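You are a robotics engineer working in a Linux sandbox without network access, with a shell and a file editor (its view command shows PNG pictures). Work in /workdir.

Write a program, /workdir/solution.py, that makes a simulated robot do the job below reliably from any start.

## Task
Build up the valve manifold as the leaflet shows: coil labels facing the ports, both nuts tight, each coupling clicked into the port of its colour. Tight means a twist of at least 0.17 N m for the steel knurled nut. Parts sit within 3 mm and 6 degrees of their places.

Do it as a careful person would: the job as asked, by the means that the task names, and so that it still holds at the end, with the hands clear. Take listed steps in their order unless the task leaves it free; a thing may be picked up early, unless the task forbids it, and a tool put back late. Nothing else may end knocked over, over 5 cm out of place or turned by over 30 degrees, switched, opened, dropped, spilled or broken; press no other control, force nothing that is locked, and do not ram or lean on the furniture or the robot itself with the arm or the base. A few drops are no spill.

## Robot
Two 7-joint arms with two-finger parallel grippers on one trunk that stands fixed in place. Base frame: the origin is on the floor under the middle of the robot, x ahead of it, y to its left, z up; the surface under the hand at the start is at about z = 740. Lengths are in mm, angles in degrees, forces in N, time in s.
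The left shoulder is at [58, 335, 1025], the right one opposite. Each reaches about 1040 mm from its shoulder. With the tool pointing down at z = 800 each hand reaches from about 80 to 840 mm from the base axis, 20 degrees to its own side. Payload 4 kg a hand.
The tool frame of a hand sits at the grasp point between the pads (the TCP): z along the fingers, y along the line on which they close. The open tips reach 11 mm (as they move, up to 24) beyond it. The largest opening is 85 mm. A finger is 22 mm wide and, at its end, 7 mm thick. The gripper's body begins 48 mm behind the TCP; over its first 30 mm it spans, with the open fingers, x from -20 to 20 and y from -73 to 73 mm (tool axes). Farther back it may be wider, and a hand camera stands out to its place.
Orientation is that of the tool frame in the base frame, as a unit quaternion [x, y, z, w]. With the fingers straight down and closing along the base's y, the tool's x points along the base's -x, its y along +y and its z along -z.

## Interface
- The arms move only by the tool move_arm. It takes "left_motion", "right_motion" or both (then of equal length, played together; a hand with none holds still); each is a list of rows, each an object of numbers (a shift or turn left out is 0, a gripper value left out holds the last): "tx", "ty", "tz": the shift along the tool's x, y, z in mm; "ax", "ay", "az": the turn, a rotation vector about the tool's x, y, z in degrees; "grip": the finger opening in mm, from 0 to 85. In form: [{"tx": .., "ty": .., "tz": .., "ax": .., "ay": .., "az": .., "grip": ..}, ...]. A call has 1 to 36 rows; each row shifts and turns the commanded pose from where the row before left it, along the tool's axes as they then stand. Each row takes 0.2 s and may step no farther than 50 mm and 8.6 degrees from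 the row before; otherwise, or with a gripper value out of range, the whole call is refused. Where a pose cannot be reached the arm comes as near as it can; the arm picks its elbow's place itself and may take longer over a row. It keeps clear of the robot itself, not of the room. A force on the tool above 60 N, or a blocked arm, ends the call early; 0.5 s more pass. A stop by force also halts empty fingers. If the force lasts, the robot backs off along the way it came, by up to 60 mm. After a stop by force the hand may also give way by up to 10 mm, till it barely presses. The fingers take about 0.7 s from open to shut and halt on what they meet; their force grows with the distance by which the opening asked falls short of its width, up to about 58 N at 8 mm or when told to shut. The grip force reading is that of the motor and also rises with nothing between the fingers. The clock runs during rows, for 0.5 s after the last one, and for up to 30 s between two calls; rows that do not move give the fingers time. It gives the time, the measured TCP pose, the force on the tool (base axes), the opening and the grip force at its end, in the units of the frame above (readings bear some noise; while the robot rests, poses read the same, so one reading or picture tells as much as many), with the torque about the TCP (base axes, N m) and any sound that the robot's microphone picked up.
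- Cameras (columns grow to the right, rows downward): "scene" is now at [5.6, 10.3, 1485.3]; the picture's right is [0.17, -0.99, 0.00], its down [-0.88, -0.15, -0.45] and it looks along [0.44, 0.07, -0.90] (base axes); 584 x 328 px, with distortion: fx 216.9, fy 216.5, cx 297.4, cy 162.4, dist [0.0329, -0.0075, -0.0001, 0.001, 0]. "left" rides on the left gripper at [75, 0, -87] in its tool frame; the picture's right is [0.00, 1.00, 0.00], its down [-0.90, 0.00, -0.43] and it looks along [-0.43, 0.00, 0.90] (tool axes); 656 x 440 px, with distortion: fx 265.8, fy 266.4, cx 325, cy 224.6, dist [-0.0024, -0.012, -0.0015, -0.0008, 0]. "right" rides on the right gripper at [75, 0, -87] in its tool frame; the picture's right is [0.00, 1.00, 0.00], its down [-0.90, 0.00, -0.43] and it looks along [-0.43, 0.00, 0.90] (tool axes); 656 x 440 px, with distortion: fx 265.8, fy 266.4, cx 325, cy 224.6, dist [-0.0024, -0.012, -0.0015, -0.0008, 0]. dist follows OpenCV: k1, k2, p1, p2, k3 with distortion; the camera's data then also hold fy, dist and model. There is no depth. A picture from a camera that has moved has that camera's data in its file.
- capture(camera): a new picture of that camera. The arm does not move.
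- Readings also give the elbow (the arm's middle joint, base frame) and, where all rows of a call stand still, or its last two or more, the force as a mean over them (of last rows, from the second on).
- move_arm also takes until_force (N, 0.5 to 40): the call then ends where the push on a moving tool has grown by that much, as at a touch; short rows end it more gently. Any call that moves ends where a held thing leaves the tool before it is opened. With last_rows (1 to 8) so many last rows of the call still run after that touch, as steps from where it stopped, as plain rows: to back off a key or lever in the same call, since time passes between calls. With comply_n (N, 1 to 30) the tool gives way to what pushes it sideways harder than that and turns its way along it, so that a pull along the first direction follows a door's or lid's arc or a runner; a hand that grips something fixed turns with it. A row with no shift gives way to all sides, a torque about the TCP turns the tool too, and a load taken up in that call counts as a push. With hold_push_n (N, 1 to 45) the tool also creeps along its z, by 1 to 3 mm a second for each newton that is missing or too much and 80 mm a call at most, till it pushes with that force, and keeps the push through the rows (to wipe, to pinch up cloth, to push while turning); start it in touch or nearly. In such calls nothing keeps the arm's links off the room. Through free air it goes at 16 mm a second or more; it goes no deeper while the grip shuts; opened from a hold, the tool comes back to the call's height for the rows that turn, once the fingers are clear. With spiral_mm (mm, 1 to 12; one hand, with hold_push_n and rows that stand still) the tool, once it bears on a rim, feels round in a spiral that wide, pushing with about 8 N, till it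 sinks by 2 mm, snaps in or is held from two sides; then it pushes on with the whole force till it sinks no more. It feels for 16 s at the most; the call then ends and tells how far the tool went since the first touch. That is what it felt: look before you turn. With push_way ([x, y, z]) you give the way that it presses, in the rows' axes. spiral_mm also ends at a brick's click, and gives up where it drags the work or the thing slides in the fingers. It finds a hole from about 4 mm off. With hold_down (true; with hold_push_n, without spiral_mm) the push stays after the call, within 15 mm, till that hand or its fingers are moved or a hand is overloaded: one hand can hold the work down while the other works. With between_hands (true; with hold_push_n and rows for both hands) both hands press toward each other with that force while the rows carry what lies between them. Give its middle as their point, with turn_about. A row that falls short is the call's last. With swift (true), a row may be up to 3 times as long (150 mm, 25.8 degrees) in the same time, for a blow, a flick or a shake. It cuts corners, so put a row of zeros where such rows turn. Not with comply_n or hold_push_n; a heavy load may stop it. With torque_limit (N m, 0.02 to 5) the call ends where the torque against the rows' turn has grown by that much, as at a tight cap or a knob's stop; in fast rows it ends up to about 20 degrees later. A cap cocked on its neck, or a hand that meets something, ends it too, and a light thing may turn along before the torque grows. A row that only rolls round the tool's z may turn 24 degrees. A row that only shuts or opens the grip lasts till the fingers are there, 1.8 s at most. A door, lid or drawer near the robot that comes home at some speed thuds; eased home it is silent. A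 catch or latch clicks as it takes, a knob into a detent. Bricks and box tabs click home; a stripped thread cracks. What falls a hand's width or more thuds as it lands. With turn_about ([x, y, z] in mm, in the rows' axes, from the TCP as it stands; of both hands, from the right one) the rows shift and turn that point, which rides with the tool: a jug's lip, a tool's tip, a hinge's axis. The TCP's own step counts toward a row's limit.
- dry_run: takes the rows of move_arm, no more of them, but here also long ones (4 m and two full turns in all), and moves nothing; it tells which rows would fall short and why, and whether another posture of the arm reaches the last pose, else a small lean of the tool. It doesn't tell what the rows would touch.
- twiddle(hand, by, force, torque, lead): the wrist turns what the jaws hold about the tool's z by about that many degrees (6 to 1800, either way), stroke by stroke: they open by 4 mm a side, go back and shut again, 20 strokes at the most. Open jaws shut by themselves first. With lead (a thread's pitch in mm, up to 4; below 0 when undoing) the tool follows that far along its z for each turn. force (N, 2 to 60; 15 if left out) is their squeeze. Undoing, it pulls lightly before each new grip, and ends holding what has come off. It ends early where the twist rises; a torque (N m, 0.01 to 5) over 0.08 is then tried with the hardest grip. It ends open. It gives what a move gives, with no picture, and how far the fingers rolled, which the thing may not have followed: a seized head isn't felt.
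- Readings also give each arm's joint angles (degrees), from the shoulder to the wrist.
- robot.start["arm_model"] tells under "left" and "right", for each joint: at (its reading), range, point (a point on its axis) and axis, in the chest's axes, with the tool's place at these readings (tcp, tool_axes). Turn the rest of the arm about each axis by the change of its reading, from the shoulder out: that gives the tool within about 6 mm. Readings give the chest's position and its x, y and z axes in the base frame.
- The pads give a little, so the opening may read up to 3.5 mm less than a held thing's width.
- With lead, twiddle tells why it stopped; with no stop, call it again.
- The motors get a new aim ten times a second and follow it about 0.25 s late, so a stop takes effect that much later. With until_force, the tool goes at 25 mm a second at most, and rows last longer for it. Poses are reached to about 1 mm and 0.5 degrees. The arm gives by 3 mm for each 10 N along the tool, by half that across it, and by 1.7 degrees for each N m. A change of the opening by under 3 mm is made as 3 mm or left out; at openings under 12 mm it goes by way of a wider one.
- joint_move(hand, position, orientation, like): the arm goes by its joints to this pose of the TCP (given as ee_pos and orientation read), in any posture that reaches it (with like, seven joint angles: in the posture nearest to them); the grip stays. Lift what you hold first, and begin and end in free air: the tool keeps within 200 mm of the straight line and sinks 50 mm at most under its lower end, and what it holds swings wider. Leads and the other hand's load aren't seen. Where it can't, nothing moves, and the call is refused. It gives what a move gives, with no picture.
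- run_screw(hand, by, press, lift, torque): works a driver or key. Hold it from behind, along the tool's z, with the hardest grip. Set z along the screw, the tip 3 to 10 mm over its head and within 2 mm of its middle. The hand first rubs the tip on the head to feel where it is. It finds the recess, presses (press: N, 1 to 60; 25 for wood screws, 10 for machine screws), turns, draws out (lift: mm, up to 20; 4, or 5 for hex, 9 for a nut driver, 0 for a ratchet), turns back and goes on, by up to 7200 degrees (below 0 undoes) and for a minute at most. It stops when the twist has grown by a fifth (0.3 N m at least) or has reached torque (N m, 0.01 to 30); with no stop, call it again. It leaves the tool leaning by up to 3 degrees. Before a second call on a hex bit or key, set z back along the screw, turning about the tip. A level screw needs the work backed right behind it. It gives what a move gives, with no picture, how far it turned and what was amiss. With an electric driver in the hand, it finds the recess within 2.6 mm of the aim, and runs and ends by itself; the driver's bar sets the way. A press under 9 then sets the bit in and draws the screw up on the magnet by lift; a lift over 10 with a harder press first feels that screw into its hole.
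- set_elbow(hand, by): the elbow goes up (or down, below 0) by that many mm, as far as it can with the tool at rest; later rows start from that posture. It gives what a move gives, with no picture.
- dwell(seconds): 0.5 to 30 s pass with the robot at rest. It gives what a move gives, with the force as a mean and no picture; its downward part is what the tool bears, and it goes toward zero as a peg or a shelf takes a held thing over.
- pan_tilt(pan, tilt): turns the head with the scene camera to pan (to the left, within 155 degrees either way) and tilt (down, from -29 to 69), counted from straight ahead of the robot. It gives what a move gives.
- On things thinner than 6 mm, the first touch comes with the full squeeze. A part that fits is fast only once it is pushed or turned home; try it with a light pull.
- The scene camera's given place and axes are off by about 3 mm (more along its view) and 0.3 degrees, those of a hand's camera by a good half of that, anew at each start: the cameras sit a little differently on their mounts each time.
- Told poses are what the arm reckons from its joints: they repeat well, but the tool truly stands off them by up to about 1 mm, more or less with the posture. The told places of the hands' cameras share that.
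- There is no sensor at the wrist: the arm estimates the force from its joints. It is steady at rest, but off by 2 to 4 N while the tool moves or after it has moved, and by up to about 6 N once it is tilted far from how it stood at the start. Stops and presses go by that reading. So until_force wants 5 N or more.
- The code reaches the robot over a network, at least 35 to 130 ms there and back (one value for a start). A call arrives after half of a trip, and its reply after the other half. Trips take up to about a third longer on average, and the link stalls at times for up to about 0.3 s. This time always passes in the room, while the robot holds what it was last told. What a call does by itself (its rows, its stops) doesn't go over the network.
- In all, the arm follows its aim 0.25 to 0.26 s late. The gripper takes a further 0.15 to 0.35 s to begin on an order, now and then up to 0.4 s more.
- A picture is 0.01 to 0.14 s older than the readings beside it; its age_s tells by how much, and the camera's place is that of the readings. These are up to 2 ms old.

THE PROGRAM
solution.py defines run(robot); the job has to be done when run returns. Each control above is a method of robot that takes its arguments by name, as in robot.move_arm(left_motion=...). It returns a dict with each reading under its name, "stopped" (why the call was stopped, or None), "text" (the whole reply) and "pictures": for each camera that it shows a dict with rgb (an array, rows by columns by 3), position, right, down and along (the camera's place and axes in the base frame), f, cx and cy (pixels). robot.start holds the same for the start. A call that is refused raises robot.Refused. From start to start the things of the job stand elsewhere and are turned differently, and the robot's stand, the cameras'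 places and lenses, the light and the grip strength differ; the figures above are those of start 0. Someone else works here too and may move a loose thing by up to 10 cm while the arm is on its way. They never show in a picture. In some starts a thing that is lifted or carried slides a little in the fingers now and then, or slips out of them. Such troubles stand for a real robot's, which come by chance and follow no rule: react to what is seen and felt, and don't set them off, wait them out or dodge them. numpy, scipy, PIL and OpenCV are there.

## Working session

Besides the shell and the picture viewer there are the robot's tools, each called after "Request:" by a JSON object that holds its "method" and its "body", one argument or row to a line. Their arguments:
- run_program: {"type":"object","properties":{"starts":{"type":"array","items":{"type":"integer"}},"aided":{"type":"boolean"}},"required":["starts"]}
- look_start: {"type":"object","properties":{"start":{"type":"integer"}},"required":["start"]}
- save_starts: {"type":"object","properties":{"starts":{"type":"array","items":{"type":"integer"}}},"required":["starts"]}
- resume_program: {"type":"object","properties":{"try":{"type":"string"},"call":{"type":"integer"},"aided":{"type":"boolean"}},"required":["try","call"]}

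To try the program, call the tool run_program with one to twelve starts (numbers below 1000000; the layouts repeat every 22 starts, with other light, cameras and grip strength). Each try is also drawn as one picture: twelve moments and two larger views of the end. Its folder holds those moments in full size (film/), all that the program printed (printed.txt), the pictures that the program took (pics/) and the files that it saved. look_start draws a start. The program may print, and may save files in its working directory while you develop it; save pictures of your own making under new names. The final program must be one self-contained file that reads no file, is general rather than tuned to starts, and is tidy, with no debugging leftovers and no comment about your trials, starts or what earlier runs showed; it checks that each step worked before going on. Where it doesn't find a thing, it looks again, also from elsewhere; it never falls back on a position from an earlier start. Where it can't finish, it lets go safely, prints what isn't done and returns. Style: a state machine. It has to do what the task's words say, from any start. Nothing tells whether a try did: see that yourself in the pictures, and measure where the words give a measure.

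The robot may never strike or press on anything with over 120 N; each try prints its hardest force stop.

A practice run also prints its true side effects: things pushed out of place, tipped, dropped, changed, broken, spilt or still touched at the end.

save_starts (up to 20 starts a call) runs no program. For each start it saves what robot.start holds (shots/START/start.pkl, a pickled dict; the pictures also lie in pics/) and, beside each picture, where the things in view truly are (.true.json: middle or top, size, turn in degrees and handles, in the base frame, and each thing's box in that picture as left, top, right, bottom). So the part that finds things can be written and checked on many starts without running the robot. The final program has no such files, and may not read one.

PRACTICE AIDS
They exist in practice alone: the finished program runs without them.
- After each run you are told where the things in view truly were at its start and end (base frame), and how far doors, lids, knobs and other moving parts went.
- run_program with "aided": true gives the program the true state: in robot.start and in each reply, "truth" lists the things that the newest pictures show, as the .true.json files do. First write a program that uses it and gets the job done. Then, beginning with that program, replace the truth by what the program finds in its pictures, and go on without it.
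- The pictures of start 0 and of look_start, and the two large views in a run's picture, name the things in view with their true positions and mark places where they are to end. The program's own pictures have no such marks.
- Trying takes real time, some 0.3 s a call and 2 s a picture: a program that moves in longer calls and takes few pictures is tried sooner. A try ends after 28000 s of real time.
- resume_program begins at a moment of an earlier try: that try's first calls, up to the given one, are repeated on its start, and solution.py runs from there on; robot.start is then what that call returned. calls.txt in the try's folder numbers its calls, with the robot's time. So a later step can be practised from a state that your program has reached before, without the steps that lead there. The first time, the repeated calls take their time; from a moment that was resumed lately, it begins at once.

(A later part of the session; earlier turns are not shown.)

```bash
cd /workdir && cat src/60_plan.py
```

```text
# ---------------------------------------------------------------- choosing grasps

HOVER = 60.0                        # how far above a grasp the hand arrives and leaves
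FINGER_PLAY = 8.0                   # the least by which the fingers open wider than a part


@dataclass(eq=False)
class Grasp:
    hold: np.ndarray                # the tool's pose in the part's frame
    width: float
    cost: float = 0.0
    skewed: bool = False            # the pads meet the part at a slant, so it may tip in them


@dataclass(eq=False)
class Reach:
    """A way for an arm to have a part in its grasp at some place."""
    cost: float
    arm: Arm
    grasp: Grasp
    tool: np.ndarray
    joints: np.ndarray
    opening: float


@dataclass(eq=False)
class Transfer:
    cost: float
    thing: Thing
    pick: Reach
    put: Reach
    home: bool                      # to its place on the manifold, or else to a free spot on the bench


def cheapest(options):
    return min(filter(None, options), key=lambda option: option.cost, default=None)


def is_handy(grasp, pose):
    """Whether a part in this pose is gripped level, by a hand that leans no more than the pose allows."""
    axes = (pose @ grasp.hold)[2]
    if grasp.skewed:
        return pose[2, 2] > 0.9
    return abs(axes[1]) < 0.1 and -axes[2] > np.cos(np.radians(62 if pose[2, 2] > 0.9 else 50))


def suits(grasp, kind, pose):
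    return any(is_handy(grasp, pose @ turn(spin * Z)) for spin in kind.spins)


def grasp_from_above(tip_height, width):
    return Grasp(shift(z=tip_height + tip_reach(width)) @ DOWN, width)


@lru_cache(maxsize=None)
def grasps(kind):
    """All ways to hold a part, each as deep as the surfaces that it will rest on allow."""
    found = []
    floors = [(np.eye(4), kind.finger_floor)] + [(rest, 1.0) for rest in kind.rests]
    for (rank, (axis, width)), offset, side, pitch in product(enumerate(kind.widths), kind.grip_offsets, (1, -1), ROUND):
        approach = apply(turn(pitch * axis), X if axis[2] else -Z)
        tips = shift(offset, 0, width / 2 if axis[2] else kind.grip_height)
        tips[:3, :3] = np.c_[np.cross(side * axis, approach), side * axis, approach]
        depths = [(at[2, 3] - floor - PAD_HALF_WIDTH * abs(at[2, 0])) / -at[2, 2]
                  for rest, floor in floors if is_handy(Grasp(tips, width), rest) for at in [rest @ tips]]
        hold = tips @ shift(z=min(depths + [10]) - tip_reach(width))
        twins = np.array([turn(spin * Z) @ hold for spin in kind.spins])
        if depths and not any(np.abs(twins - other.hold).max((1, 2)).min() < 0.01 for other in found):
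            found.append(Grasp(hold, width, 2 * rank + (offset / 25) ** 2))
            if rank == pitch == 0:
                found += [skewed_grasp(kind, found[-1], sign * skew) for skew in kind.skews for sign in (-1, 1)]
    for (height, width), spin in product(kind.ends, (0, 180)):
        found.append(Grasp(shift(z=height) @ turn(90 * Y) @ turn(spin * Z) @ shift(z=6 - tip_reach(width)), width, 4))
    return found


def skewed_grasp(kind, grasp, skew):
    """A grasp from above, with the hand leaning along the line on which the fingers close."""
    slant, top = np.sin(np.radians(abs(skew))), 2 * kind.shape.extent[2]
    height = max(top / 2, 1 + slant * ((grasp.width + FINGER_PLAY) / 2 + 7))
    width = grasp.width * np.sqrt(1 - slant ** 2) + 2 * slant * (top - height)
    hold = shift(z=height - grasp.hold[2, 3]) @ grasp.hold @ turn(skew * X) @ shift(z=-tip_reach(width))
    return Grasp(hold, width, grasp.cost + 2 + abs(skew) / 8, True)


def fitting_grasps(kind):
    """The grasps in which a part can be fitted; a nut is turned in its grasp, so the hand has to be on its axis."""
    return [grasp for grasp in grasps(kind) if not grasp.skewed and (kind is not NUT or grasp.hold[2, 2] < -0.999)]


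class Planner:
    """Finds how to bring a part to its place: at once, by way of a free spot, or after clearing a neighbour away."""

    DETOUR = 4.0                    # the cost of putting a part down on the way
    AMPLE = 16.0                    # room for the hand beyond which more is no better

    def __init__(self, arms, bench):
        self.arms, self.bench = arms, bench

    def room(self, tool, width, obstacles):
        """How far the hand, a little open, stays from each obstacle, and its housing from the bench."""
        hand = Body(gripper_shape(round(width + FINGER_PLAY)), tool)
        housing = apply(tool, hand.shape.skin[hand.shape.skin[:, 2] < -60])[:, 2].min() - self.bench.height - 8
        return np.array([min(housing, self.AMPLE)] + [hand.clearance([body], self.AMPLE) for body in obstacles])

    def reach(self, arm, grasp, kind, pose, obstacles, like=None):
        """The arm's best way to this grasp of a part at the pose, or None; like is a posture to keep near."""
        options, best = [], None
        for spun in (pose @ turn(spin * Z) for spin in kind.spins):
            tool = spun @ grasp.hold
            strain, joints = arm.kinematics.posture(tool) if is_handy(grasp, spun) else (np.inf, None)
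            if strain < MOST_STRAIN:
                strain = max(strain, arm.kinematics.posture(shift(z=HOVER) @ tool)[0])
            if strain < MOST_STRAIN:
                change = norm(joints - (arm.joints if like is None else like))
                options.append((strain + change / 500 + (angle(tool[:3, 2], -Z) / 27) ** 2 + grasp.cost, tool, joints))
        for cost, tool, joints in sorted(options, key=lambda option: option[0]):
            if best and cost > best.cost - 0.1:
                break
            room = self.room(tool, grasp.width, obstacles)
            if room.min() > 1.5 and arm.kinematics.raised(joints, tool, HOVER) is not None:
                opening = grasp.width + FINGER_PLAY + (0 if grasp.skewed else max(0, room.min() - 4))
                crowding = 8 * ((1 - room / self.AMPLE) ** 3).sum()
                best = cheapest([best, Reach(cost + crowding, arm, grasp, tool, joints, opening)])
        return best

    def reaches(self, choice, kind, pose, obstacles):
        """The arms' ways to each grasp of the choice, the best first."""
        found = (self.reach(arm, grasp, kind, pose, obstacles) for arm, grasp in product(self.arms, choice))
        return sorted(filter(None, found), key=lambda reach: reach.cost)

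    def picks(self, thing):
        return self.reaches(grasps(thing.kind), thing.kind, thing.pose, self.bench.obstacles(but=thing))

    def transfer(self, thing, pick, pose, home):
        put = self.reach(pick.arm, pick.grasp, thing.kind, pose, self.bench.obstacles(but=thing), pick.joints)
        return put and Transfer(pick.cost + put.cost + self.DETOUR * (not home), thing, pick, put, home)

    def free_spots(self, obstacles, count=5):
        """Places on the bench with room round them, near both arms and off the way in to the ports."""
        spots = grid(np.arange(max(340, self.bench.area[0][0] + 60), 640, 15), np.arange(-450, 260, 15), [self.bench.height])
        room = np.min([body.distance(spots + 3 * Z) - 60 * (body.shape is BLOCK) for body in obstacles], 0)
        far = np.max([norm((spots - arm.kinematics.shoulder)[:, :2], axis=1) for arm in self.arms], 0)
        merit = np.minimum(room, 90) - np.clip(0.3 * (far - 560), 0, 45)
        for _ in range(count):
            spot = spots[merit.argmax()]
            merit[norm(spots - spot, axis=1) < 70] = -np.inf
            yield spot

    def stopovers(self, thing, picks, rest):
        """Ways to put a thing down on a free spot, each with the pose in which it will rest."""
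        kind, obstacles = thing.kind, self.bench.obstacles(but=thing)
        picks = [pick for pick in picks if suits(pick.grasp, kind, rest)][:3]
        for spot, spin in product(self.free_spots(obstacles), range(0, kind.period(rest), 30)):
            pose = shift(*spot) @ turn(spin * Z) @ rest
            if picks and Thing(kind, pose).clearance(obstacles, 20) >= 20:
                leg = cheapest(self.transfer(thing, pick, pose, False) for pick in picks)
                if leg:
                    yield leg, pose

    def relay(self, thing, picks, puts):
        """The best first leg of a way by a free spot; failing that, one that leaves the thing more upright."""
        kind, obstacles, best = thing.kind, self.bench.obstacles(but=thing), None
        for rank, rest in enumerate(kind.rests):
            endings = [put for put in puts if suits(put.grasp, kind, rest)][:3]
            for leg, pose in self.stopovers(thing, picks, rest):
                leg.cost += rank * self.DETOUR
                if not best or leg.cost + puts[0].cost < best.cost:
                    onward = [pick.cost + put.cost for put in endings
                              for pick in [self.reach(put.arm, put.grasp, kind, pose, obstacles, put.joints)] if pick]
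                    if onward or pose[2, 2] > thing.pose[2, 2] + 0.5:
                        leg.cost += min(onward, default=50)
                        best = cheapest([best, leg])
        return best

    def set_aside(self, thing):
        """A way to put a thing on a free spot, resting as it does now."""
        rest = min(thing.kind.rests, key=lambda rest: norm(rest[2, :3] - thing.pose[2, :3]))
        return cheapest(leg for leg, _ in self.stopovers(thing, self.picks(thing), rest))

    def hemmed_in(self, part, loose, taken):
        """The loose things that will be hard to get at once this part is on the manifold."""
        fixed = [body for body in self.bench.obstacles() if body not in loose]
        for thing in loose:
            if thing is not taken and thing.clearance([part], 90) < 90:
                now, then = (min((reach.cost for reach in self.reaches(grasps(thing.kind), thing.kind, thing.pose, bodies)),
                                 default=np.inf) for bodies in (fixed, fixed + [part]))
                if then > max(now + 1.5, self.DETOUR):
                    yield thing

    def next_transfer(self, kind, place):
        """What to move next so that a part of this kind gets to the place, or None."""
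        loose = self.bench.loose()
        picks = {thing: self.picks(thing) for thing in loose if thing.kind is kind}
        puts = self.reaches(fitting_grasps(kind), kind, place, [body for body in self.bench.obstacles() if body not in picks])
        best = cheapest(self.transfer(thing, pick, place, True) for thing in picks for pick in picks[thing]
                        if any((put.arm, put.grasp) == (pick.arm, pick.grasp) for put in puts))
        if puts and (not best or best.cost > puts[0].cost + self.DETOUR + 1):
            best = cheapest([best] + [self.relay(thing, picks[thing], puts) for thing in picks])
        if not best:
            centres = [*picks, Thing(kind, place)]
            first = sorted((thing for thing in loose if thing not in picks and thing.clearance(centres, 70) < 70),
                           key=lambda thing: thing.clearance(centres, 70))
        else:
            first = self.hemmed_in(Thing(kind, place), loose, best.thing) if best.home else ()
        return next(filter(None, map(self.set_aside, first)), best)
```

```bash
cd /workdir && cat src/70_job.py; cat dev/mk.sh dev/logger.py dev/x4.py dev/core.py dev/sub.py dev/hs.sh dev/lg.sh dev/sh.py
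```

```text
# ---------------------------------------------------------------- the job

SURVEY_XS, SURVEY_YS = (380, 510, 640), (-570, -400, -230, -60, 110, 280)
OVERTRAVEL = 7.0                    # a part is sent this far past its place, so that it is sure to land
NUT_TORQUE = 0.3                    # N m; tight is 0.17
CLICK_FORCES = (20, 28, 36, 45, 45)    # N, tried in turn
MOST_HITCHES = 8                    # in one task


def ring(radius, count):
    return radius * np.array([apply(turn(k * 360 / count * Z), X) for k in range(count)])


def square(point, half):
    return point[:2] - half, point[:2] + half


@dataclass(eq=False)
class Slot:
    """A part's place on the manifold."""
    kind: Kind
    seat: np.ndarray
    proud: float = 0.0              # how far above the seat the part stands till it is screwed or pushed home
    thing: Thing = None

    @property
    def place(self):
        return shift(z=self.proud) @ self.seat


@dataclass(eq=False)
class Task:
    verb: str
    slot: Slot
    first_state: object
    hitches: int = 0


class Job:
    """The state machine: each state is a method that returns the next state."""

    def __init__(self, robot):
        link = Link(robot)
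        self.arms = [Arm(link, "left"), Arm(link, "right")]
        self.bench = Bench()
        self.pilot = Pilot(self.arms, self.bench)
        self.planner = Planner(self.arms, self.bench)
        self.tasks = [Task("find the manifold", None, self.survey)]
        self.slots = []
        self.gone = []              # things that are no longer where they were
        self.transfer = None
        self.load = None            # the part in the hand, in the tool's frame
        self.place = None           # where it is to be let go

    @property
    def slot(self):
        return self.tasks[0].slot

    def run(self):
        state = self.resume
        while state:
            try:
                state = state()
            except Hitch as hitch:
                print(f"Hitch: {hitch}")
                self.tasks[0].hitches += 1
                state = self.recover if self.tasks[0].hitches <= MOST_HITCHES else self.give_up

    def resume(self):
        return self.search if self.gone else self.tasks[0].first_state

    def next_task(self):
        self.tasks.pop(0)
        return self.resume if self.tasks else None

    # -- finding things

    def survey(self):
        bench, views = self.bench, []
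        for offset in ((0, 0, 0), (-60, -80, 0)):
            views += self.pilot.look_over(grid(SURVEY_XS, SURVEY_YS, [bench.height]) + offset)
            for arm in self.arms:
                arm.camera.pose = MOUNT
                calibrate(arm.camera, [view for view in views if view.camera is arm.camera][:6], arm.opening)
            bench.find_manifold(views)
            if bench.manifold:
                break
        else:
            raise Hitch("the manifold is not to be seen")
        bench.find_leaflet(views)
        self.pilot.mark_lanes()
        views += self.pilot.look_over(grid([bench.area[1][0] - 110], SURVEY_YS, [bench.height]))
        self.sift(views, bench.area)
        self.read_leaflet()
        return self.next_task

    def read_leaflet(self):
        """Lists the tasks, in the leaflet's order."""
        block = self.bench.manifold[0].pose
        stack = [Slot(kind, block @ shift(0, y, z) @ turn(-90 * Z))
                 for kind, z in ((PLUNGER, -14), (TUBE, -5), (COIL, 0)) for y in STATIONS]
        stack.append(Slot(BAR, block @ shift(z=36) @ turn(90 * Z)))
        nuts = [Slot(NUT, block @ shift(0, y, 48), proud=6.2) for y in STUDS]
        couplings = [Slot(kind, block @ shift(PORT_X, self.bench.ports[kind.colour], -11.5), proud=8) for kind in COUPLINGS]
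        self.slots = stack + nuts + couplings
        self.tasks += [Task("fit", slot, self.choose) for slot in stack + nuts]
        self.tasks += [Task("tighten", slot, self.tighten) for slot in (nuts[1], nuts[0], nuts[1])]
        for slot in couplings:
            self.tasks += [Task("fit", slot, self.choose), Task("click in", slot, self.press)]
        self.tasks.append(Task("check the assembly", None, self.inspect))

    def sift(self, views, area):
        """Seeks the missing things in the views, and looks closer at those in doubt."""
        for thing in self.bench.seek(views, area, GOOD_MATCH):
            if thing.kind in self.bench.missing() and self.bench.has_room_for(thing):
                self.bench.seek(self.pilot.look_over(thing.middle + ring(45, 3), 215), square(thing.middle, 130), FAIR_MATCH)

    def search(self):
        """Looks for what is missing: round where it was last, then all over the bench."""
        bench = self.bench
        while self.gone:
            last = np.r_[self.gone.pop().middle[:2], bench.height]
            if bench.missing():
                self.sift(self.pilot.look_over(last + ring(80, 5)), square(last, 200))
        if bench.missing():
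            (near, right), (far, left) = bench.area
            points = grid(np.linspace(near + 90, far - 90, 5), np.linspace(right + 70, left - 70, 7), [bench.height])
            self.sift(self.pilot.look_over(points), bench.area)
        return self.resume

    # -- moving a part

    def choose(self):
        kind = self.slot.kind
        self.transfer = self.planner.next_transfer(kind, self.slot.place)
        if not self.transfer:
            raise Hitch(f"no {kind.name} is found within reach")
        return self.approach

    def hover(self, reach, load=None):
        """Brings the hand over a place, and checks that the things round it are where they were."""
        self.pilot.travel(reach.arm, reach.tool, HOVER, load, None if load else reach.opening)
        view = reach.arm.look(load)
        self.gone += self.bench.review(view, reach.tool[:3, 3])
        if self.gone:
            raise Hitch(f"the {self.gone[0].kind.name} is not where it was")
        return view

    def approach(self):
        thing, pick = self.transfer.thing, self.transfer.pick
        arm, hold = pick.arm, inverse(thing.pose) @ pick.tool
        views = [self.hover(pick)]
        for height in (25, 0):
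            if not self.bench.pinpoint(thing, views):
                raise Hitch(f"the {thing.kind.name} lies the other way round")
            pick.tool = thing.pose @ hold
            if self.planner.room(pick.tool, pick.opening - FINGER_PLAY, self.bench.obstacles(but=thing)).min() < 0:
                raise Hitch(f"there is no room for the fingers at the {thing.kind.name}")
            if arm.lower(shift(z=height) @ pick.tool, step=5) > 2.5:
                raise Hitch(f"the fingers met something over the {thing.kind.name}")
            views.append(arm.look())
        if not self.bench.pinpoint(thing, views):
            raise Hitch(f"the {thing.kind.name} lies the other way round")
        pick.tool = thing.pose @ hold
        return self.grasp

    def grasp(self):
        thing, pick = self.transfer.thing, self.transfer.pick
        pick.arm.grip(0)
        self.bench.things.remove(thing)
        miss = inverse(pick.arm.pose) @ pick.tool           # the pads take up what there is of it across them
        self.load = Body(thing.shape, twist((miss[0, 3], 0, miss[2, 3], 0, rotvec(miss)[1], 0)) @ inverse(pick.grasp.hold))
        if not self.holds_part():
            raise Hitch(f"the fingers missed the {thing.kind.name}")
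        pick.arm.lift(HOVER)
        return self.carry

    def holds_part(self):
        pick = self.transfer.pick
        return abs(pick.arm.opening - pick.grasp.width) < (14 if pick.grasp.skewed else 2.5)

    def carry(self):
        put = self.transfer.put
        view = self.hover(put, self.load)
        if not self.holds_part():
            raise Hitch(f"the {self.transfer.thing.kind.name} has slipped out")
        self.place = put.tool @ inverse(put.grasp.hold)
        if self.transfer.home:
            self.place = self.bench.as_seen(self.place, view)
        return self.set_down

    def set_down(self):
        arm, kind, home = self.transfer.put.arm, self.transfer.thing.kind, self.transfer.home
        goal = self.place @ inverse(self.load.pose)
        for height in (10, 5):
            arm.move(shift(z=kind.lead_in * home + height) @ goal, step=12)
        for offset in [0 * Z, *ring(1.3, 4), *ring(2.6, 8)] if home else [0 * Z]:
            short = arm.lower(shift(*offset - OVERTRAVEL * Z) @ goal, step=2) - OVERTRAVEL
            if short < min(4, kind.lead_in / 2) or not home:
                if home and kind in COUPLINGS:
                    self.slot.proud += short
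                return self.run_down if home and kind is NUT else self.let_go
            arm.lift(5)
        raise Hitch(f"the {kind.name} does not go into its place")

    def run_down(self):
        """Leaves the nut a little short of the bar, which would tip if one nut were tight before the other is on."""
        arm, slot = self.transfer.put.arm, self.slot
        arm.move(shift(z=arm.pose[2, 3] - arm.aim[2, 3] - 1) @ arm.aim)
        self.load = None
        for _ in range(4):
            rolled, tight = arm.twiddle(min(900, (slot.proud - 0.7) / THREAD_PITCH * 360), NUT_TORQUE)
            slot.proud -= rolled / 360 * THREAD_PITCH
            if tight or slot.proud < 1:
                break
        self.place = slot.place
        return self.withdraw

    def let_go(self):
        put = self.transfer.put
        put.arm.follow([shift(z=put.arm.pose[2, 3] - put.arm.aim[2, 3]) @ put.arm.aim])
        self.place, self.load = put.arm.pose @ self.load.pose, None
        put.arm.grip(put.opening)
        return self.withdraw

    def withdraw(self):
        thing, put = self.transfer.thing, self.transfer.put
        thing.fitted = self.transfer.home
        thing.pose = self.slot.place if thing.fitted else put.tool @ inverse(put.grasp.hold)
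        self.bench.things.append(thing)
        put.arm.lift(HOVER)
        if thing.fitted:
            self.slot.thing = thing
            return self.verify
        self.gone += self.bench.review(put.arm.look(), thing.middle)
        return self.resume

    def sits(self, slot, view):
        part, others = Thing(slot.kind, self.bench.as_seen(slot.place, view)), self.bench.obstacles(but=slot.thing)
        place = part.pose
        adjust([Play([part], place, (0.5, 0.5, 2, 0.7, 0.7, 4 * (slot.kind.spins is not ROUND)))], [(view, part)], others, (4, 3, 2))
        part.match = support(part, [view], others)[0]
        print("SITS", slot.kind.name, round(part.match, 2), (inverse(place) @ part.pose)[:3, 3].round(1), rotvec(inverse(place) @ part.pose).round(1))
        return part.match > POOR_MATCH

    def verify(self):
        self.sits(self.slot, self.transfer.put.arm.look())
        return self.next_task

    # -- fastening

    def come_down_on(self, grasp):
        """Brings the open fingers round the part in the slot, from straight above."""
        slot = self.slot
        reach = cheapest(self.planner.reaches([grasp], slot.kind, slot.place, self.bench.obstacles(but=slot.thing)))
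        if not reach:
            raise Hitch(f"the {slot.kind.name} can't be reached from above")
        goal = self.bench.as_seen(slot.place, self.hover(reach)) @ inverse(slot.place) @ reach.tool
        reach.arm.move(shift(z=22) @ goal, step=12)
        if reach.arm.lower(goal, step=4) > 2.5:
            raise Hitch(f"the fingers met something over the {slot.kind.name}")
        return reach

    def tighten(self):
        arm = self.come_down_on(grasp_from_above(6, NUT.widths[0][1])).arm
        tight = any(arm.twiddle(720, NUT_TORQUE)[1] for _ in range(2))
        arm.lift(HOVER)
        if not tight:
            raise Hitch("the nut does not get tight")
        self.slot.proud, self.slot.thing.pose = 0, self.slot.seat
        self.sits(self.slot, arm.look())
        return self.next_task

    def press(self):
        """The finger tips, shut on the barb, push on the coupling's shoulder."""
        reach = self.come_down_on(grasp_from_above(34.5, 7.7))
        arm = reach.arm
        arm.grip(0)
        clicked = any("snap" in arm.bear_down(force, 20) for force in CLICK_FORCES)
        arm.bear_down(1, 20)
        arm.aim = arm.pose
        arm.grip(reach.opening)
        arm.lift(HOVER)
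        if not clicked:
            raise Hitch(f"the {self.slot.kind.name} did not click")
        self.slot.proud, self.slot.thing.pose = 0, self.slot.seat
        self.sits(self.slot, arm.look())
        return self.next_task

    # -- ending

    def inspect(self):
        for arm in self.arms:
            self.pilot.park(arm)
        print("The manifold is built up.")
        return self.next_task

    def recover(self):
        if self.load and self.holds_part():
            self.transfer.put.arm.lift(20)
            if self.tasks[0].hitches % 2 == 0:
                self.transfer.put, self.transfer.home = self.transfer.pick, False
            return self.carry
        if self.load:
            thing, arm = self.transfer.thing, self.transfer.pick.arm
            thing.pose, self.load = arm.pose @ self.load.pose, None
            self.gone.append(thing)
            arm.grip(self.transfer.pick.opening)
        for arm in self.arms:
            if not self.pilot.is_clear(arm, [arm.pose]):
                arm.lift(HOVER)
        return self.search if self.bench.manifold else self.resume

    def give_up(self):
        for task in self.tasks:
            print(f"Not done: {task.verb} {task.slot.kind.name if task.slot else ''}")


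def run(robot):
    Job(robot).run()
# usage: mk.sh [stop kind] [skip nuts]
cd /workdir; (cat src/*.py dev/logger.py; echo "DEV_STOP='$1'; DEV_SKIP_NUTS=${2:-0}"; cat dev/x4.py) > solution.py; python3 -c "import solution"

DEV_ARM_MODEL={'left': {'at': [-19.38, 23.06, -46.13, 81.33, 16.56, 82.55, 153.42], 'range': [[-175.0, 175.0], [-126.0, 126.0], [-175.0, 175.0], [2.0, 145.0], [-175.0, 175.0], [-117.0, 117.0], [-175.0, 175.0]], 'point': [[60.0, 330.0, -128.4], [58.2, 335.1, 0.0], [133.8, 368.4, 193.6], [209.0, 390.2, 388.9], [391.3, 292.1, 363.7], [485.2, 245.0, 350.0], [485.1, 244.9, 182.5]], 'axis': [[0.0, 0.0, -1.0], [-0.3318, 0.9434, 0.0], [0.3695, 0.1299, 0.9201], [0.3959, 0.8738, -0.2824], [0.8868, -0.4436, -0.1296], [0.4474, 0.8943, 0.0002], [0.0001, 0.0002, -1.0]], 'slides': [False, False, False, False, False, False, False], 'tcp': [485.1, 244.9, 40.5], 'tool_axes': [[-1.0, 0.0, -0.0001], [0.0, 1.0, 0.0002], [0.0001, 0.0002, -1.0]]}, 'right': {'at': [-10.83, 28.76, -45.94, 77.39, 20.41, 82.23, 145.76], 'range': [[-175.0, 175.0], [-126.0, 126.0], [-175.0, 175.0], [2.0, 145.0], [-175.0, 175.0], [-117.0, 117.0], [-175.0, 175.0]], 'point': [[60.0, -330.0, -128.4], [59.0, -335.3, 0.0], [157.2, -360.6, 184.4], [253.5, -374.5, 371.1], [421.2, -253.2, 345.1], [507.9, -194.0, 330.8], [507.8, -193.8, 163.3]], 'axis': [[0.0, 0.0, 1.0], [0.1879, 0.9822, 0.0], [-0.4726, 0.0904, -0.8766], [-0.4881, 0.8014, 0.3458], [-0.8193, -0.5573, 0.1352], [-0.5624, 0.8269, 0.0002], [0.0001, -0.0002, 1.0]], 'slides': [False, False, False, False, False, False, False], 'tcp': [507.7, -193.8, 21.3], 'tool_axes': [[-1.0, 0.0004, 0.0001], [0.0004, 1.0, 0.0002], [-0.0001, 0.0002, -1.0]]}}
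< truncated lines 325-330 >
...LOG=[None]
def print(*a,**k):
    if _LOG[0] is None: _LOG[0]=open('log.txt','w')
    _b.print(*a,**k,file=_LOG[0],flush=True)
class Logged:
    def __init__(s,robot):
        s._r=robot; s.start={"arm_model":DEV_ARM_MODEL,**robot.start}; s.truth=robot.start.get("truth"); s.Refused=robot.Refused; s.n=0; s.f=open('calls.pkl','wb'); s.npic=0
        _pickle.dump(('start',{},{k:v for k,v in robot.start.items() if k!='pictures'}),s.f)
    def __getattr__(s,name):
        def call(**k):
            t=_time.time(); L=getattr(s._r,name)(**k); s.n+=1
            _pickle.dump((name,k,{a:b for a,b in L.items() if a!='pictures'}),s.f); s.f.flush()
            if L.get('truth'): s.truth=L['truth']
            if name=='capture': print(f'   #{s.n} capture {k["camera"]} pic{s.npic}'); s.npic+=1; return L
            h=k.get('hand') or ('left' if 'left_motion' in k else 'right')
            extra=[l for l in L['text'].split('\n') if not l.startswith(('time','left_','right_','chest','head pan','left joints allow','right joints allow'))]
            opts={a:(len(b) if 'motion' in a else np.round(b,2).tolist()) for a,b in k.items() if a!='hand'}
            if h+'_ee_pos' in L:
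                R=Rotation.from_quat(L[h+'_orientation']).as_matrix()
                print(f"   #{s.n} t={L['time']} {'' if name=='move_arm' else name} {h[0]} {str(opts).replace(chr(39),'').replace(h+'_motion: ','')} p={L[h+'_ee_pos']} yaw={heading(R[:,1])-90:.1f} tilt={angle(R[:,2],-Z):.1f} F={L[h+'_contact_force']} T={L[h+'_ft_torque']} o={L[h+'_opening']} g={L[h+'_gripper_force']} j={[round(j) for j in L[h+'_joint angles']]} rt={_time.time()-t:.1f}".replace(', ',','),*extra)
            else: print(f'   #{s.n} {name}',*extra)
            return L
        return call

def _wrap(cls,name,after):
    f=getattr(cls,name)
    def g(s,*a,**k):
        before=[x.pose.copy() for x in a if isinstance(x,Body)]; t=_time.process_time()
        r=f(s,*a,**k); after(s,r,a,before,_time.process_time()-t); return r
    g.__name__=name; setattr(cls,name,g)
def _f(v): return str(np.round(v,1).tolist()).replace(' ','')
def _t(t): return f'{t.kind.name}{_f(t.middle)}:{t.match:.2f}'
_wrap(Bench,'seek',lambda s,r,a,b,t:print(' seek',len(a[0]),f'{t:.0f}s','missing',[k.name for k in s.missing()],'doubts',*map(_t,r),'| weakest',*map(_t,sorted(s.things,key=lambda t:t.match)[:2])))
_wrap(Bench,'review',lambda s,r,a,b,t:print(' review gone:',*map(_t,r),'| ok:',*[f'{x.kind.name[:4]}:{x.match:.2f}' for x in s.things if not x.fitted and x.distance(a[1][None])[0]<150]))
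_wrap(Bench,'pinpoint',lambda s,r,a,b,t:print(' pinpoint',r,_f(a[0].middle),'moved',_f(a[0].middle-apply(b[0],a[0].shape.middle)),f'sharp {sharpness(a[0],a[1],s.obstacles(a[0])):.2f}'))
_wrap(Bench,'as_seen',lambda s,r,a,b,t:print(' as_seen',_f(r[:3,3]),_f(r[:3,3]-a[0][:3,3])))
_wrap(Planner,'next_transfer',lambda s,T,a,b,t:print(' plan',f'{t:.0f}s',T and f"{_t(T.thing)} home={T.home} {'SKEW'*T.pick.grasp.skewed} {T.pick.arm.name} lean {angle(T.pick.tool[:3,2],-Z):.0f}/{angle(T.put.tool[:3,2],-Z):.0f} cost {T.pick.cost:.1f},{T.put.cost:.1f} to {_f(T.put.tool[:3,3])}"))
_wrap(Arm,'lower',lambda s,r,a,b,t:print(f' lower short {r:.1f} lat',_f((s.pose-a[0])[:2,3])))
_REAL={'n':0}
def _states():
    import inspect
    for name,f in list(vars(Job).items()):
        if inspect.isfunction(f) and len(inspect.signature(f).parameters)==1 and name not in('run','holds_part','resume'):
            def mk(f,name):
                def g(s):
                    print('==',name,s.tasks[0].verb if s.tasks else '',s.slot.kind.name if s.tasks and s.slot else '')
                    _pickle.dump(dict(n=_REAL['r'].n,state=name,things=[(t.kind.name,t.pose,t.fitted) for t in s.bench.things],block=[b.pose for b in s.bench.manifold],leaflet=[b.pose for b in s.bench.leaflet],cams={a.name:a.camera.pose for a in s.arms},load=s.load and s.load.pose,
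                        thing=s.transfer and (s.transfer.thing.kind.name,s.transfer.thing.pose),home=s.transfer and s.transfer.home,arm=s.transfer and s.transfer.pick.arm.name,slot=s.tasks and s.slot and s.slot.place,ports=s.bench.ports,left=len(s.tasks)),_REAL['f']); _REAL['f'].flush()
                    if s.tasks and s.slot and s.slot.kind.name==DEV_STOP and name=='choose': return None
                    if DEV_SKIP_NUTS and name in('run_down','tighten'): return s.let_go if name=='run_down' else s.next_task
                    return f(s)
                return g
            setattr(Job,name,mk(f,name))
_states()
def run(robot):
    r=_REAL['r']=Logged(robot); _REAL['f']=open('states.pkl','wb'); job=Job(r)
    try: job.run()
    except Exception:
        import traceback; print(traceback.format_exc()); _b.print(traceback.format_exc()[-400:])
    _b.print('tasks left',len(job.tasks))
import os
os.environ['OMP_NUM_THREADS']=os.environ['OPENBLAS_NUM_THREADS']='1'
import glob,os,sys,re,json
sys.path.insert(0,'/workdir/dev')
for _f in sorted(glob.glob('/workdir/src/*.py')): exec(compile(open(_f).read(),_f,'exec'))
import u
cv2.setNumThreads(1)
class Cam:
    def __init__(s): s.pose=MOUNT.copy()
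def old_views(run):
    lines=open(f'{run}/printed.txt').read().split('\n')
    pics=[p for p in sorted(glob.glob(f'{run}/pics/*.png')) if not os.path.basename(p).startswith('000')]
    cams={'left':Cam(),'right':Cam()}; out={}; k=0
    for i,l in enumerate(lines):
        if l.startswith('  snap'):
            m=re.search(r' (left|right) pos=(\[.*?\]) q=(\[.*?\]).* open=([-0-9.]*)',lines[i-1]); T=shift(*eval(m[2])); T[:3,:3]=Rotation.from_quat(eval(m[3])).as_matrix()
            v=View(u.load(pics[k]),cams[m[1]],T,float(m[4])); v.d=u.load(pics[k]); out[os.path.basename(pics[k])[:-4]]=v; k+=1
    return out,cams
def draw(v,bodies,sc=3,crop=True,others=(),pad=14,gamma=1):
    px=np.concatenate([v.contour(b,others)[1] for b in bodies]+[np.zeros(0)]); px=np.c_[px.real,px.imag]; v.size=np.array(v.rgb.shape[1::-1])
    lo=np.zeros(2,int);hi=v.size
    if crop and len(px): lo=np.maximum(0,px.min(0)-pad).astype(int); hi=np.minimum(v.size,px.max(0)+pad).astype(int)
    if sc>20: sc=sc/max(hi-lo)
    im=cv2.resize(v.rgb[lo[1]:hi[1],lo[0]:hi[0],::-1],None,fx=sc,fy=sc,interpolation=cv2.INTER_CUBIC)
    im=(255*(im/255.)**gamma).astype(np.uint8)
    for p in px: cv2.circle(im,tuple(np.round(((p-lo+.5)*sc-.5)*16).astype(int).tolist()),14 if sc>1.5 else 6,(255,0,255),-1,cv2.LINE_AA,4)
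    return im
def dimfit(model,x0,views,sig,reaches=(6,4,3,2,2),verbose=True):
    """model(x)->(list of bodies, list of camera poses). Correspondences by re-projection of nearest contour point."""
    from scipy.spatial import cKDTree
    x=np.array(x0,float); sig=np.array(sig,float); x0=x.copy()
    def pts(b,v,pose):
        eye=apply(inverse(b.pose),pose[:3,3]); s=b.shape
        axis,r=s.barrels[:,:3],s.barrels[:,3:]; tw=(eye-axis)*(1,1,0); near=r/norm(tw,axis=1,keepdims=True); side=np.cross(Z,unit(tw))*r*np.sqrt(np.maximum(0,1-near**2)); mid=axis+unit(tw)*r*near
        return np.vstack([s.lines[:,0],mid+side,mid-side])
    for reach in reaches:
        B,P=model(x); obs=[]
        for k,v in enumerate(views):
            v.camera=Cam(); v.camera.pose=inverse(v.tool)@P[k]
            for j,b in enumerate(B):
                loc,px,n=v.contour(b,[o for o in B if o is not b])
                if len(px)<3: continue
                d,w=v.nearest_edges(px,n,reach); obs.append((k,j,cKDTree(pts(b,v,P[k])).query(loc)[1],px,n,d,w,loc))
        def f(x):
            B,P=model(x); o=[]
            for k,j,i,px,n,d,w,loc in obs:
                q=pts(B[j],views[k],P[k]); i=cKDTree(q).query(loc)[1]
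                o.append(((views[k].project(apply(B[j].pose,q[i]),P[k])-px)*n).sum(1))
            return np.concatenate(o)
        d=np.concatenate([o[5] for o in obs]);w=np.concatenate([o[6] for o in obs])
        J=np.stack([f(x+1e-3*e)/1e-3 for e in np.eye(len(x))],1); J[np.abs(J)>50]=0; s=np.zeros(len(x))
        for it in range(8):
            r=d-J@s; ww=w/(1+(r/max(.4,reach/2/(1+it)))**2)**2
            H=J.T@(J*ww[:,None])+np.diag(1/sig**2); s=np.linalg.solve(H,J.T@(ww*d)-(x-x0)/sig**2)
        x+=s
        if verbose: print(reach,len(d),'mad',np.median(np.abs(r[w>.5])).round(3))
    B,P=model(x)
    for k,v in enumerate(views): v.camera.pose=inverse(v.tool)@P[k]
    return x,np.sqrt(np.diag(np.linalg.inv(H)))
np.set_printoptions(precision=2,suppress=True,linewidth=170)
from calls import calls
import pickle,time
def load_run(run,upto=10**9):
    """views (with .truth, .n), cams, truth things merged over the captures"""
    c=calls(run); pics=sorted([p for p in glob.glob(f'{run}/pics/*.png') if '/000_' not in p],key=lambda p:int(p.split('/')[-1].split('_')[0]))
    R=dict(c[0][2]); cams={}; views=[]; T={}
    def pose(h):
        P=shift(*R[h+'_ee_pos']); P[:3,:3]=Rotation.from_quat(R[h+'_orientation']).as_matrix(); return P
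    for h in ('left','right'):
        cams[h]=Cam(); cams[h].name=h
        if os.path.exists(f'{run}/pics/000_{h}.json'):
            p=json.load(open(f'{run}/pics/000_{h}.json')); C=shift(*p['position']); C[:3,:3]=Rotation.from_matrix(np.array([p['right'],p['down'],p['along']]).T).as_matrix(); cams[h].pose=inverse(pose(h))@C
    for n,(name,k,r) in enumerate(c[:upto+1]):
        R.update(r)
        if name=='capture':
            h=k['camera']; v=View(u.load(pics[len(views)]),cams[h],pose(h),R[h+'_opening']); v.truth=r.get('truth') or []; v.n=n; views.append(v)
            for t in v.truth: T[t['name'],round(t['centre'][0]/1),round(t['centre'][1]/1)]=t
    out=[]
    for t in T.values():
        if not any(o['name']==t['name'] and norm(np.subtract(o['centre'],t['centre']))<6 for o in out): out.append(t)
    return views,cams,out
TRUE_KINDS={'valve plunger':PLUNGER,'brass core tube':TUBE,'black solenoid coil':COIL,'red clamp bar':BAR,'steel knurled nut':NUT,'valve parts holder':HOLDER,**{k.colour+' outlet coupling':k for k in COUPLINGS}}
def true_things(T):
    out=[]
    for t in T:
        k=TRUE_KINDS.get(t['name'])
        if k is None: continue
        c=t['centre']
        if t['tilt']>45: P=shift(c[0],c[1],740)@turn((t['yaw']+180)*Z)@[r for r in k.rests if abs(r[2,2])<.5][0]
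        else: P=shift(c[0],c[1],t['foot_top_z'][0])@turn(t['yaw']*Z)@shift(0,-6.5*(k is COIL))
        out.append(Thing(k,P))
    return out
def true_leaflet(T):
    t=[t for t in T if 'leaflet' in t['name']][0]
    return shift(*t['centre'][:2],740)@turn((t['yaw']+90)*Z)@shift(-96)
RUNS=(0,2,3,5,7,9,10,11,12,18,20,21)
def cached(runs=RUNS):
    for run,m,mp,lp in pickle.load(open('/workdir/dev/cache.pkl','rb')):
        if run not in runs: continue
        V,c,T=load_run(f'runs/014_start{run}')
        for h in c: c[h].pose=m[h]
        B=Bench(); B.rejected=[]; B.manifold=[Body(BLOCK,mp)]+[Body(STUD,mp@shift(y=y)) for y in STUDS]; B.leaflet=[Body(LEAFLET,lp)]; B.height=mp[2,3]-30; B.wall=mp[1,3]+700; B.ports=dict(blue=54.,red=0.,green=-54.)
        th=true_things(T)
        for t in th: t.pose=shift(z=B.height-740)@t.pose
        yield run,V,B,th
def states(run):
    f=open(run+'/states.pkl','rb'); o=[]
    while True:
        try: o.append(pickle.load(f))
        except (EOFError,pickle.UnpicklingError): return o
BYNAME={k.name:k for k in KINDS}
class Run:
    """a logged job run: .S states, .C calls, view(n), bench(state), truth(n)"""
    def __init__(s,run):
        s.run=run if '/' in run else 'runs/'+run; s.C=calls(s.run); s.S=states(s.run)
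        pics=sorted([p for p in glob.glob(f'{s.run}/pics/*.png') if '/000_' not in p],key=lambda p:int(p.split('/')[-1].split('_')[0]))
        s.caps=[n for n,c in enumerate(s.C) if c[0]=='capture']; s.pics=dict(zip(s.caps,pics))
        s.cams={h:Body(None,p) for h,p in s.S[-1]['cams'].items()}; s.R=[]; R={}
        for c in s.C: R={**R,**c[2]}; s.R.append(R)
    def pose(s,n,h):
        P=shift(*s.R[n][h+'_ee_pos']); P[:3,:3]=Rotation.from_quat(s.R[n][h+'_orientation']).as_matrix(); return P
    def state(s,n): return [x for x in s.S if x['n']<n][-1]
    def view(s,n):
        h=s.C[n][1]['camera']; st=s.state(n); load=None if st['load'] is None else Body(BYNAME[st['thing'][0]].shape,st['load'])
        return View(u.load(s.pics[n]),s.cams[h],s.pose(n,h),float(np.clip(s.R[n][h+'_opening'],0,86)),load)
    def bench(s,st):
        B=Bench(); B.manifold=[Body(sh,p) for sh,p in zip((BLOCK,STUD,STUD),st['block'])]; B.leaflet=[Body(LEAFLET,p) for p in st['leaflet']]; M=st['block'][0]; B.height=M[2,3]-30; B.wall=M[1,3]+700; B.ports=st['ports']; B.area=M[:2, 3] + (-380, -520), M[:2, 3] + (260, 540)
        for k,p,f in st['things']: t=Thing(BYNAME[k],p); t.fitted=f; B.things.append(t)
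        return B
    def truth(s,n,kind,near):
        T=[t for t in s.C[n][2].get('truth') or [] if TRUE_KINDS.get(t['name']) is kind]
        return min(T,key=lambda t:norm(np.subtract(t['centre'],near)),default=None)
def sub(f,a,b):
    f='/workdir/src/'+f+'.py' if '/' not in f else f
    s=open(f).read(); assert s.count(a)==1,(f,a,s.count(a)); open(f,'w').write(s.replace(a,b))
# hitch summary of runs
for d in /workdir/runs/$1*; do echo "## ${d##*/}"; grep -E "^Hitch|leant|Traceback|Error|heard: [^s]" $d/log.txt | sed -E 's/^ +(#[0-9]+).*rt=[0-9.]*/\1/; s/ hardest.*//; s/stopped in row [0-9]* \([a-z ]*\): //; s/; the commanded.*//' | cut -c1-130 | uniq -c | head -${2:-8}; done
# usage: lg.sh run pattern before after [max]
grep -E -m${5:-1} -B$3 -A$4 "$2" /workdir/runs/$1/log.txt | sed -E 's/ hardest press.*//; s/ stops so far.*//; s/ T=\[[^]]*\]//; s/ rt=[0-9.]*//; s/until_force: /uf/; s/the force on the tool changed by as much as was asked.*/TOUCH/; s/ g=[-0-9.]*//; s/^ +/ /' | cut -c1-230
# sh.py size run:n,n ...  -> crops round the current thing (or full picture with f) into view/a.png
from core import *
ims=[]; size=int(sys.argv[1])
for a in sys.argv[2:]:
    run,ns=a.split(':'); R=Run(run)
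    for m in ns.split(','):
        n=max(c for c in R.caps if c<=int(m.rstrip('f'))); st=R.state(n); v=R.view(n); k=BYNAME[st['thing'][0]]; b=v.hand[1] if len(v.hand)>1 else Body(k.shape,st['thing'][1])
        if m.endswith('f'): im=cv2.resize(v.rgb[...,::-1],None,fx=size/656,fy=size/656,interpolation=cv2.INTER_AREA)
        else:
            p=v.project(b.middle); r=max(40,b.shape.reach*1.5)*v.scale(b.middle); s=size/2/r
            im=cv2.warpAffine(v.rgb[...,::-1],np.array([[s,0,size/2-s*p.real],[0,s,size/2-s*p.imag]]),(size,size),flags=cv2.INTER_CUBIC)
            im=(255*(im/255.)**.75).astype(np.uint8)
        im=np.ascontiguousarray(im); cv2.putText(im,f'{run[9:]}:{n}',(3,14),0,.5,(0,255,255)); ims.append(im)
        t=R.truth(n,k,b.middle); print(run,n,st['state'],k.name,b.middle.round(1),b.pose[:3,2].round(2),t and (t['centre'],t['yaw'],t['tilt']))
cv2.imwrite('view/a.png',u.tile(ims,min(len(ims),1500//size)))
```

```bash
cd /workdir && cat dev/t_flip4.py; cat dev/t_truth.py; cat dev/t_plan.py; cat dev/t_det.py dev/det2.sh; ls runs/016_start5 | head -20; du -sh runs; df -h /workdir | tail -1
```

```text
from core import *
O=pickle.load(open('dev/strips.pkl','rb')); zs=np.arange(-6,51.5,.25)-22.65; rs=np.arange(-10,10.1,.25)
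def feats(sc,c,im):
    s=cv2.GaussianBlur(im.astype(np.float32),(0,0),2.0); gz=norm(np.gradient(s,axis=1),axis=2); gr=np.gradient(s,axis=0); f=[]
    ch=np.ptp(s,axis=2)/(s.max(2)+1); ch0=np.median(ch[abs(rs)<5][:,abs(zs)<5]); q=np.sqrt(1-c*c)
    for e in (-1,1):
        z=e*zs; step=np.sqrt((gz[abs(rs)<3][:,(z>14)&(z<18.5)]**2).mean())
        g=norm(gr[:,(z>12)&(z<21)].mean(1),axis=1); wide=g[abs(abs(rs)-4)<.5].mean(); thin=g[abs(abs(rs)-2.6)<.5].mean()
        grey=np.clip(1.3*(1-ch[abs(rs)<6][:,(z>11)&(z<11.5+2*abs(c)/q)].mean(1)/ch0),0,1).sum()*.125
        f.append([np.log(step+1e-3),np.log(thin/wide),grey])
    f=np.array(f); return [*(f[1]-f[0])[:2],f[int(c>0),2]]
F=np.array([[o[0],o[1],*feats(*o[:3])] for o in O]); F=F[np.isfinite(F).all(1)]
for s0,s1 in ((0,1.3),(1.3,1.8),(1.8,9)):
    for c0,c1 in ((-1,-.7),(-.7,-.4),(-.4,-.15),(-.15,.15),(.15,.4),(.4,.7),(.7,1)):
        d=F[(F[:,0]>=s0)&(F[:,0]<s1)&(F[:,1]>=c0)&(F[:,1]<c1)][:,2:]
        if len(d)>2: print(s0,c0,c1,len(d),'step %.2f+-%.2f w%d'%(d[:,0].mean(),d[:,0].std(),(d[:,0]<0).sum()),' width %.2f+-%.2f w%d'%(d[:,1].mean(),d[:,1].std(),(d[:,1]<0).sum()),' grey %.2f+-%.2f'%(d[:,2].mean(),d[:,2].std()))
from core import *
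for run in sys.argv[1:]:
    R=Run(run); o=[]; N=0
    for n in R.caps:
        st=R.state(n)
        if st['load'] is not None:
            k=BYNAME[st['thing'][0]]; T=R.pose(n,st['arm']); b=Body(k.shape,T@st['load']); t=R.truth(n,k,b.middle); N+=1
            if t:
                d=(t['centre']-b.middle); a=t['tilt']-angle(b.pose[:3,2],Z)
                if norm(d)>1.9 or abs(a)>1.5: o.append(f"\n  {n} {k.name[:5]} held tool{(d@T[:3,:3]).round(1)} base{d.round(1)} tilt {a:.0f} lean {angle(T[:3,2],-Z):.0f}")
        if st['state']=='verify':
            k=BYNAME[st['thing'][0]]; b=Body(k.shape,st['slot']); t=R.truth(n,k,b.middle)
            if t and (norm(t['centre']-b.middle)>2 or t['tilt']>2): o.append(f"\n  {n} {k.name[:5]} placed {(t['centre']-b.middle).round(1)} tilt {t['tilt']} yaw {t['yaw']}")
    print(run[5:],N,*o)
from core import *
exec(open('dev/fake.py').read())
SL=[(PLUNGER,shift(0,y,-14)) for y in STATIONS]+[(TUBE,shift(0,y,-5)) for y in STATIONS]+[(COIL,shift(0,y,0)@turn(-90*Z)) for y in STATIONS]+[(BAR,shift(0,0,36)@turn(90*Z))]+[(NUT,shift(0,y,54)) for y in STUDS]+[(k,shift(PORT_X,y,-6.5)) for k,y in zip(COUPLINGS,(-54,0,54))]
print({k.name:len(grasps(k)) for k in KINDS})
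FIX={(2,'blue coupling'):1,(3,'red coupling'):1,(11,'plunger'):1,(18,'plunger'):1}
for run,V,B,th in cached(eval(sys.argv[1]) if len(sys.argv)>1 else RUNS):
    B.things=th; M=B.manifold[0].pose; B.area=M[:2, 3] + (-380, -520), M[:2, 3] + (260, 540)
    for t in th:
        if (run,t.kind.name) in FIX and t.pose[2,2]<.5:
            c=[Thing(t.kind,shift(*t.middle)@turn(a*Z)@shift(*-t.middle)@t.pose) for a in (90,-90)]; B.things=[x for x in th if x is not t]
            for x in c: B.settle(x,V)
            t.pose=max(c,key=lambda x:x.match).pose; B.things=th
    L=Link(Fake(run)); arms=[Arm(L,'left'),Arm(L,'right')]; Pilot(arms,B); P=Planner(arms,B); loose=[t for t in th if t.kind is not HOLDER]; t0=time.time(); o=[]
    for kind,seat in SL:
        for _ in range(6):
            T=P.next_transfer(kind,M@seat)
            if not T: o.append('FAIL '+kind.name); break
            o.append(f"{T.thing.kind.name[:3]}{'' if T.home else '>'}{'S'*T.pick.grasp.skewed}:{T.pick.arm.name[0]}{angle(T.pick.tool[:3,2],-Z):.0f}/{angle(T.put.tool[:3,2],-Z):.0f}({T.pick.cost:.1f},{T.put.cost:.1f})".replace('0/0',''))
            T.thing.pose=T.put.tool@inverse(T.put.grasp.hold)
            if T.home: T.thing.fitted=True; break
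    print(run,round(time.time()-t0),*o)
from core import *
for run in eval(sys.argv[1]) if len(sys.argv)>1 else RUNS:
    V,c,T=load_run(f'runs/014_start{run}'); th=true_things(T); t0=time.time(); cs=[]
    for h in c: c[h].pose=MOUNT; cs.append(calibrate(c[h],[v for v in V if v.camera is c[h]][:6],85.2))
    B=Bench(); B.rejected=[]; B.find_manifold(V); t1=time.time(); ls=B.find_leaflet(V); t2=time.time(); B.rejected=B.seek(V,B.area,FAIR_MATCH); ls=0; t3=time.time()
    m=B.manifold[0]; D=inverse(true_leaflet(T))@B.leaflet[0].pose if B.leaflet else np.eye(4)*np.nan
    print(run,np.array(cs),m.pose[:3,3],'leaflet',round(ls,2),D[:2,3].round(),heading(D[:3,0]).round(),'t',np.diff([t0,t1,t2,t3]).round(1),'missing',[k.name for k in B.missing()])
    o=[]
    for t in B.things:
        q=min([x for x in th if x.kind is t.kind],key=lambda x:norm(x.middle-t.middle)); a=min(gap(q.pose@turn(s*Z),t.pose)[1] for s in t.kind.spins) if t.kind.spins is not ROUND else angle(q.pose[:3,2],t.pose[:3,2]); e=norm((q.middle-t.middle)[:2])
        o.append(f'{t.kind.name[:4]}:{t.match:.2f}'+(f'(!{e:.1f},{a:.0f})' if e>2 or a>4 else ''))
    print('   ',*o); print('    rej',*[f'{t.kind.name[:4]}:{t.match:.2f}{t.middle[:2].round()}' for t in B.rejected if t.match>.3])
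(timeout 280 python3 -u dev/t_det.py "[0,2,3,5,7,9]" > /tmp/a.txt 2>&1 & timeout 280 python3 -u dev/t_det.py "[10,11,12,18,20,21]" > /tmp/b.txt 2>&1; wait); cat /tmp/a.txt /tmp/b.txt | grep -v '^ *rej$' | sed -E 's/(part|clam|coil|core):[01]\.[0-9]+ //g; s/\[0\.9.*leaflet/leaflet/' | cut -c1-220
calls.pkl
calls.txt
film
film.png
log.txt
pics
printed.txt
solution.py
states.pkl
936M	runs
/dev/vda        252G  2.5G   79G   3% /
```

```bash
cd /workdir
for d in runs/016*; do awk -v d=${d##*/} '/^==/{st=$2} /joint_move/{c[st]++} /^== carry/{n++} END{printf "%s carries %d:",d,n; for(k in c) printf " %s=%d",k,c[k]; print ""}' $d/log.txt; done; grep -h -B3 "left the tool" runs/016*/log.txt | sed -E 's/ hardest press.*//; s/ T=\[[^]]*\]//; s/ rt=[0-9.]*//; s/ j=\[[^]]*\]//; s/ F=\[[^]]*\]//; s/ yaw.*o=/ o=/; s/the held thing left.*/LEFT/' | cut -c1-150 | grep -v "^ pinp\|^--\|capture"; python3 dev/t_truth.py runs/016* | grep -v held | head -40
```

```text
016_start10 carries 21: carry=8 survey=1 press=1 approach=9
016_start11 carries 18: carry=6 press=3 approach=6
016_start12 carries 21: carry=9 survey=3 press=1 approach=10 search=6
016_start18 carries 16: carry=2 survey=3 approach=8
016_start2 carries 18: carry=4 survey=1 press=2 approach=7
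016_start20 carries 14: carry=1 survey=2 approach=12
016_start21 carries 19: carry=4 survey=4 press=2 approach=10
016_start3 carries 12: survey=1 approach=11 search=1
016_start5 carries 15: carry=1 survey=3 approach=9 search=3
016_start7 carries 15: carry=2 survey=3 approach=3 search=38
== grasp fit coil
   #231 t=443.2  r {1} p=[441.8,-183.0,785.6] o=31.9 g=51.8
   #232 t=444.5  r {6} p=[440.9,-183.0,831.5] o=0.0 g=41.8 stopped in row 4 (right hand): LEFT
Hitch: the right hand was stopped: stopped in row 4 (right hand): LEFT
   #297 t=503.0  r {1} p=[421.9,-90.4,766.3] o=23.8 g=45.9
   #298 t=504.7  r {6} p=[422.4,-89.9,826.3] o=23.8 g=45.5
== carry fit nut
   #299 t=507.2  r {14} p=[621.7,-186.3,910.4] o=0.0 g=32.9 heard: thud stopped in row 10 (right hand): LEFT
Hitch: the right hand was stopped: stopped in row 10 (right hand): LEFT
== grasp fit nut
   #281 t=481.6  r {1} p=[688.2,-461.7,765.5] o=23.2 g=50.8
   #282 t=483.1  r {6} p=[687.9,-462.3,825.9] o=0.0 g=40.9 stopped in row 6 (right hand): LEFT
Hitch: the right hand was stopped: stopped in row 6 (right hand): LEFT
== grasp fit nut
   #304 t=516.9  r {1} p=[597.6,-368.4,766.3] o=23.6 g=51.0
   #305 t=518.5  r {6} p=[597.2,-368.7,826.4] o=0.0 g=37.0 stopped in row 6 (right hand): LEFT
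Hitch: the right hand was stopped: stopped in row 6 (right hand): LEFT
== grasp fit nut
   #323 t=549.9  r {1} p=[614.2,-406.3,776.7] o=0.0 g=38.0 stopped in row 1 (right hand): LEFT
   #361 t=613.0  r {6} p=[658.3,-452.0,836.3] o=23.2 g=50.9
== carry fit nut
   #362 t=620.8  r {36} p=[459.9,-99.2,836.3] o=22.9 g=51.0
   #363 t=624.9  r {20} p=[363.5,72.2,835.9] o=0.0 g=40.9 stopped in row 19 (right hand): LEFT
Hitch: the right hand was stopped: stopped in row 19 (right hand): LEFT
== grasp fit nut
   #401 t=697.7  l {1} p=[345.1,102.1,776.1] o=0.0 g=40.6 stopped in row 1 (left hand): LEFT
== grasp fit nut
   #427 t=739.1  l {1} p=[339.1,60.8,775.0] o=0.0 g=39.2 stopped in row 1 (left hand): LEFT
016_start10 19 
  208 coil placed [ 0.9  2.3 -0. ] tilt 0 yaw -90.0
016_start11 18 
  313 nut placed [-0.5 -0.6 -2. ] tilt 0 yaw -1.0 
  347 nut placed [-0.6 -0.6 -2. ] tilt 0 yaw 55.0
016_start12 19 
016_start18 16 
016_start2 18 
016_start20 14 
016_start21 19 
  377 green placed [ 2.   0.4 -0.8] tilt 6 yaw 180.0
016_start3 12
016_start5 14 
  184 coil placed [ 1.7 -0.9 -0.6] tilt 0 yaw -90.0 
  343 nut placed [-0.4  0.1 -7.3] tilt 180 yaw -135.0
016_start7 14 
  257 coil placed [-0.8  2.   0.2] tilt 0 yaw -90.0 
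  352 nut placed [-1.5  1.  -6.5] tilt 180 yaw -74.0
```

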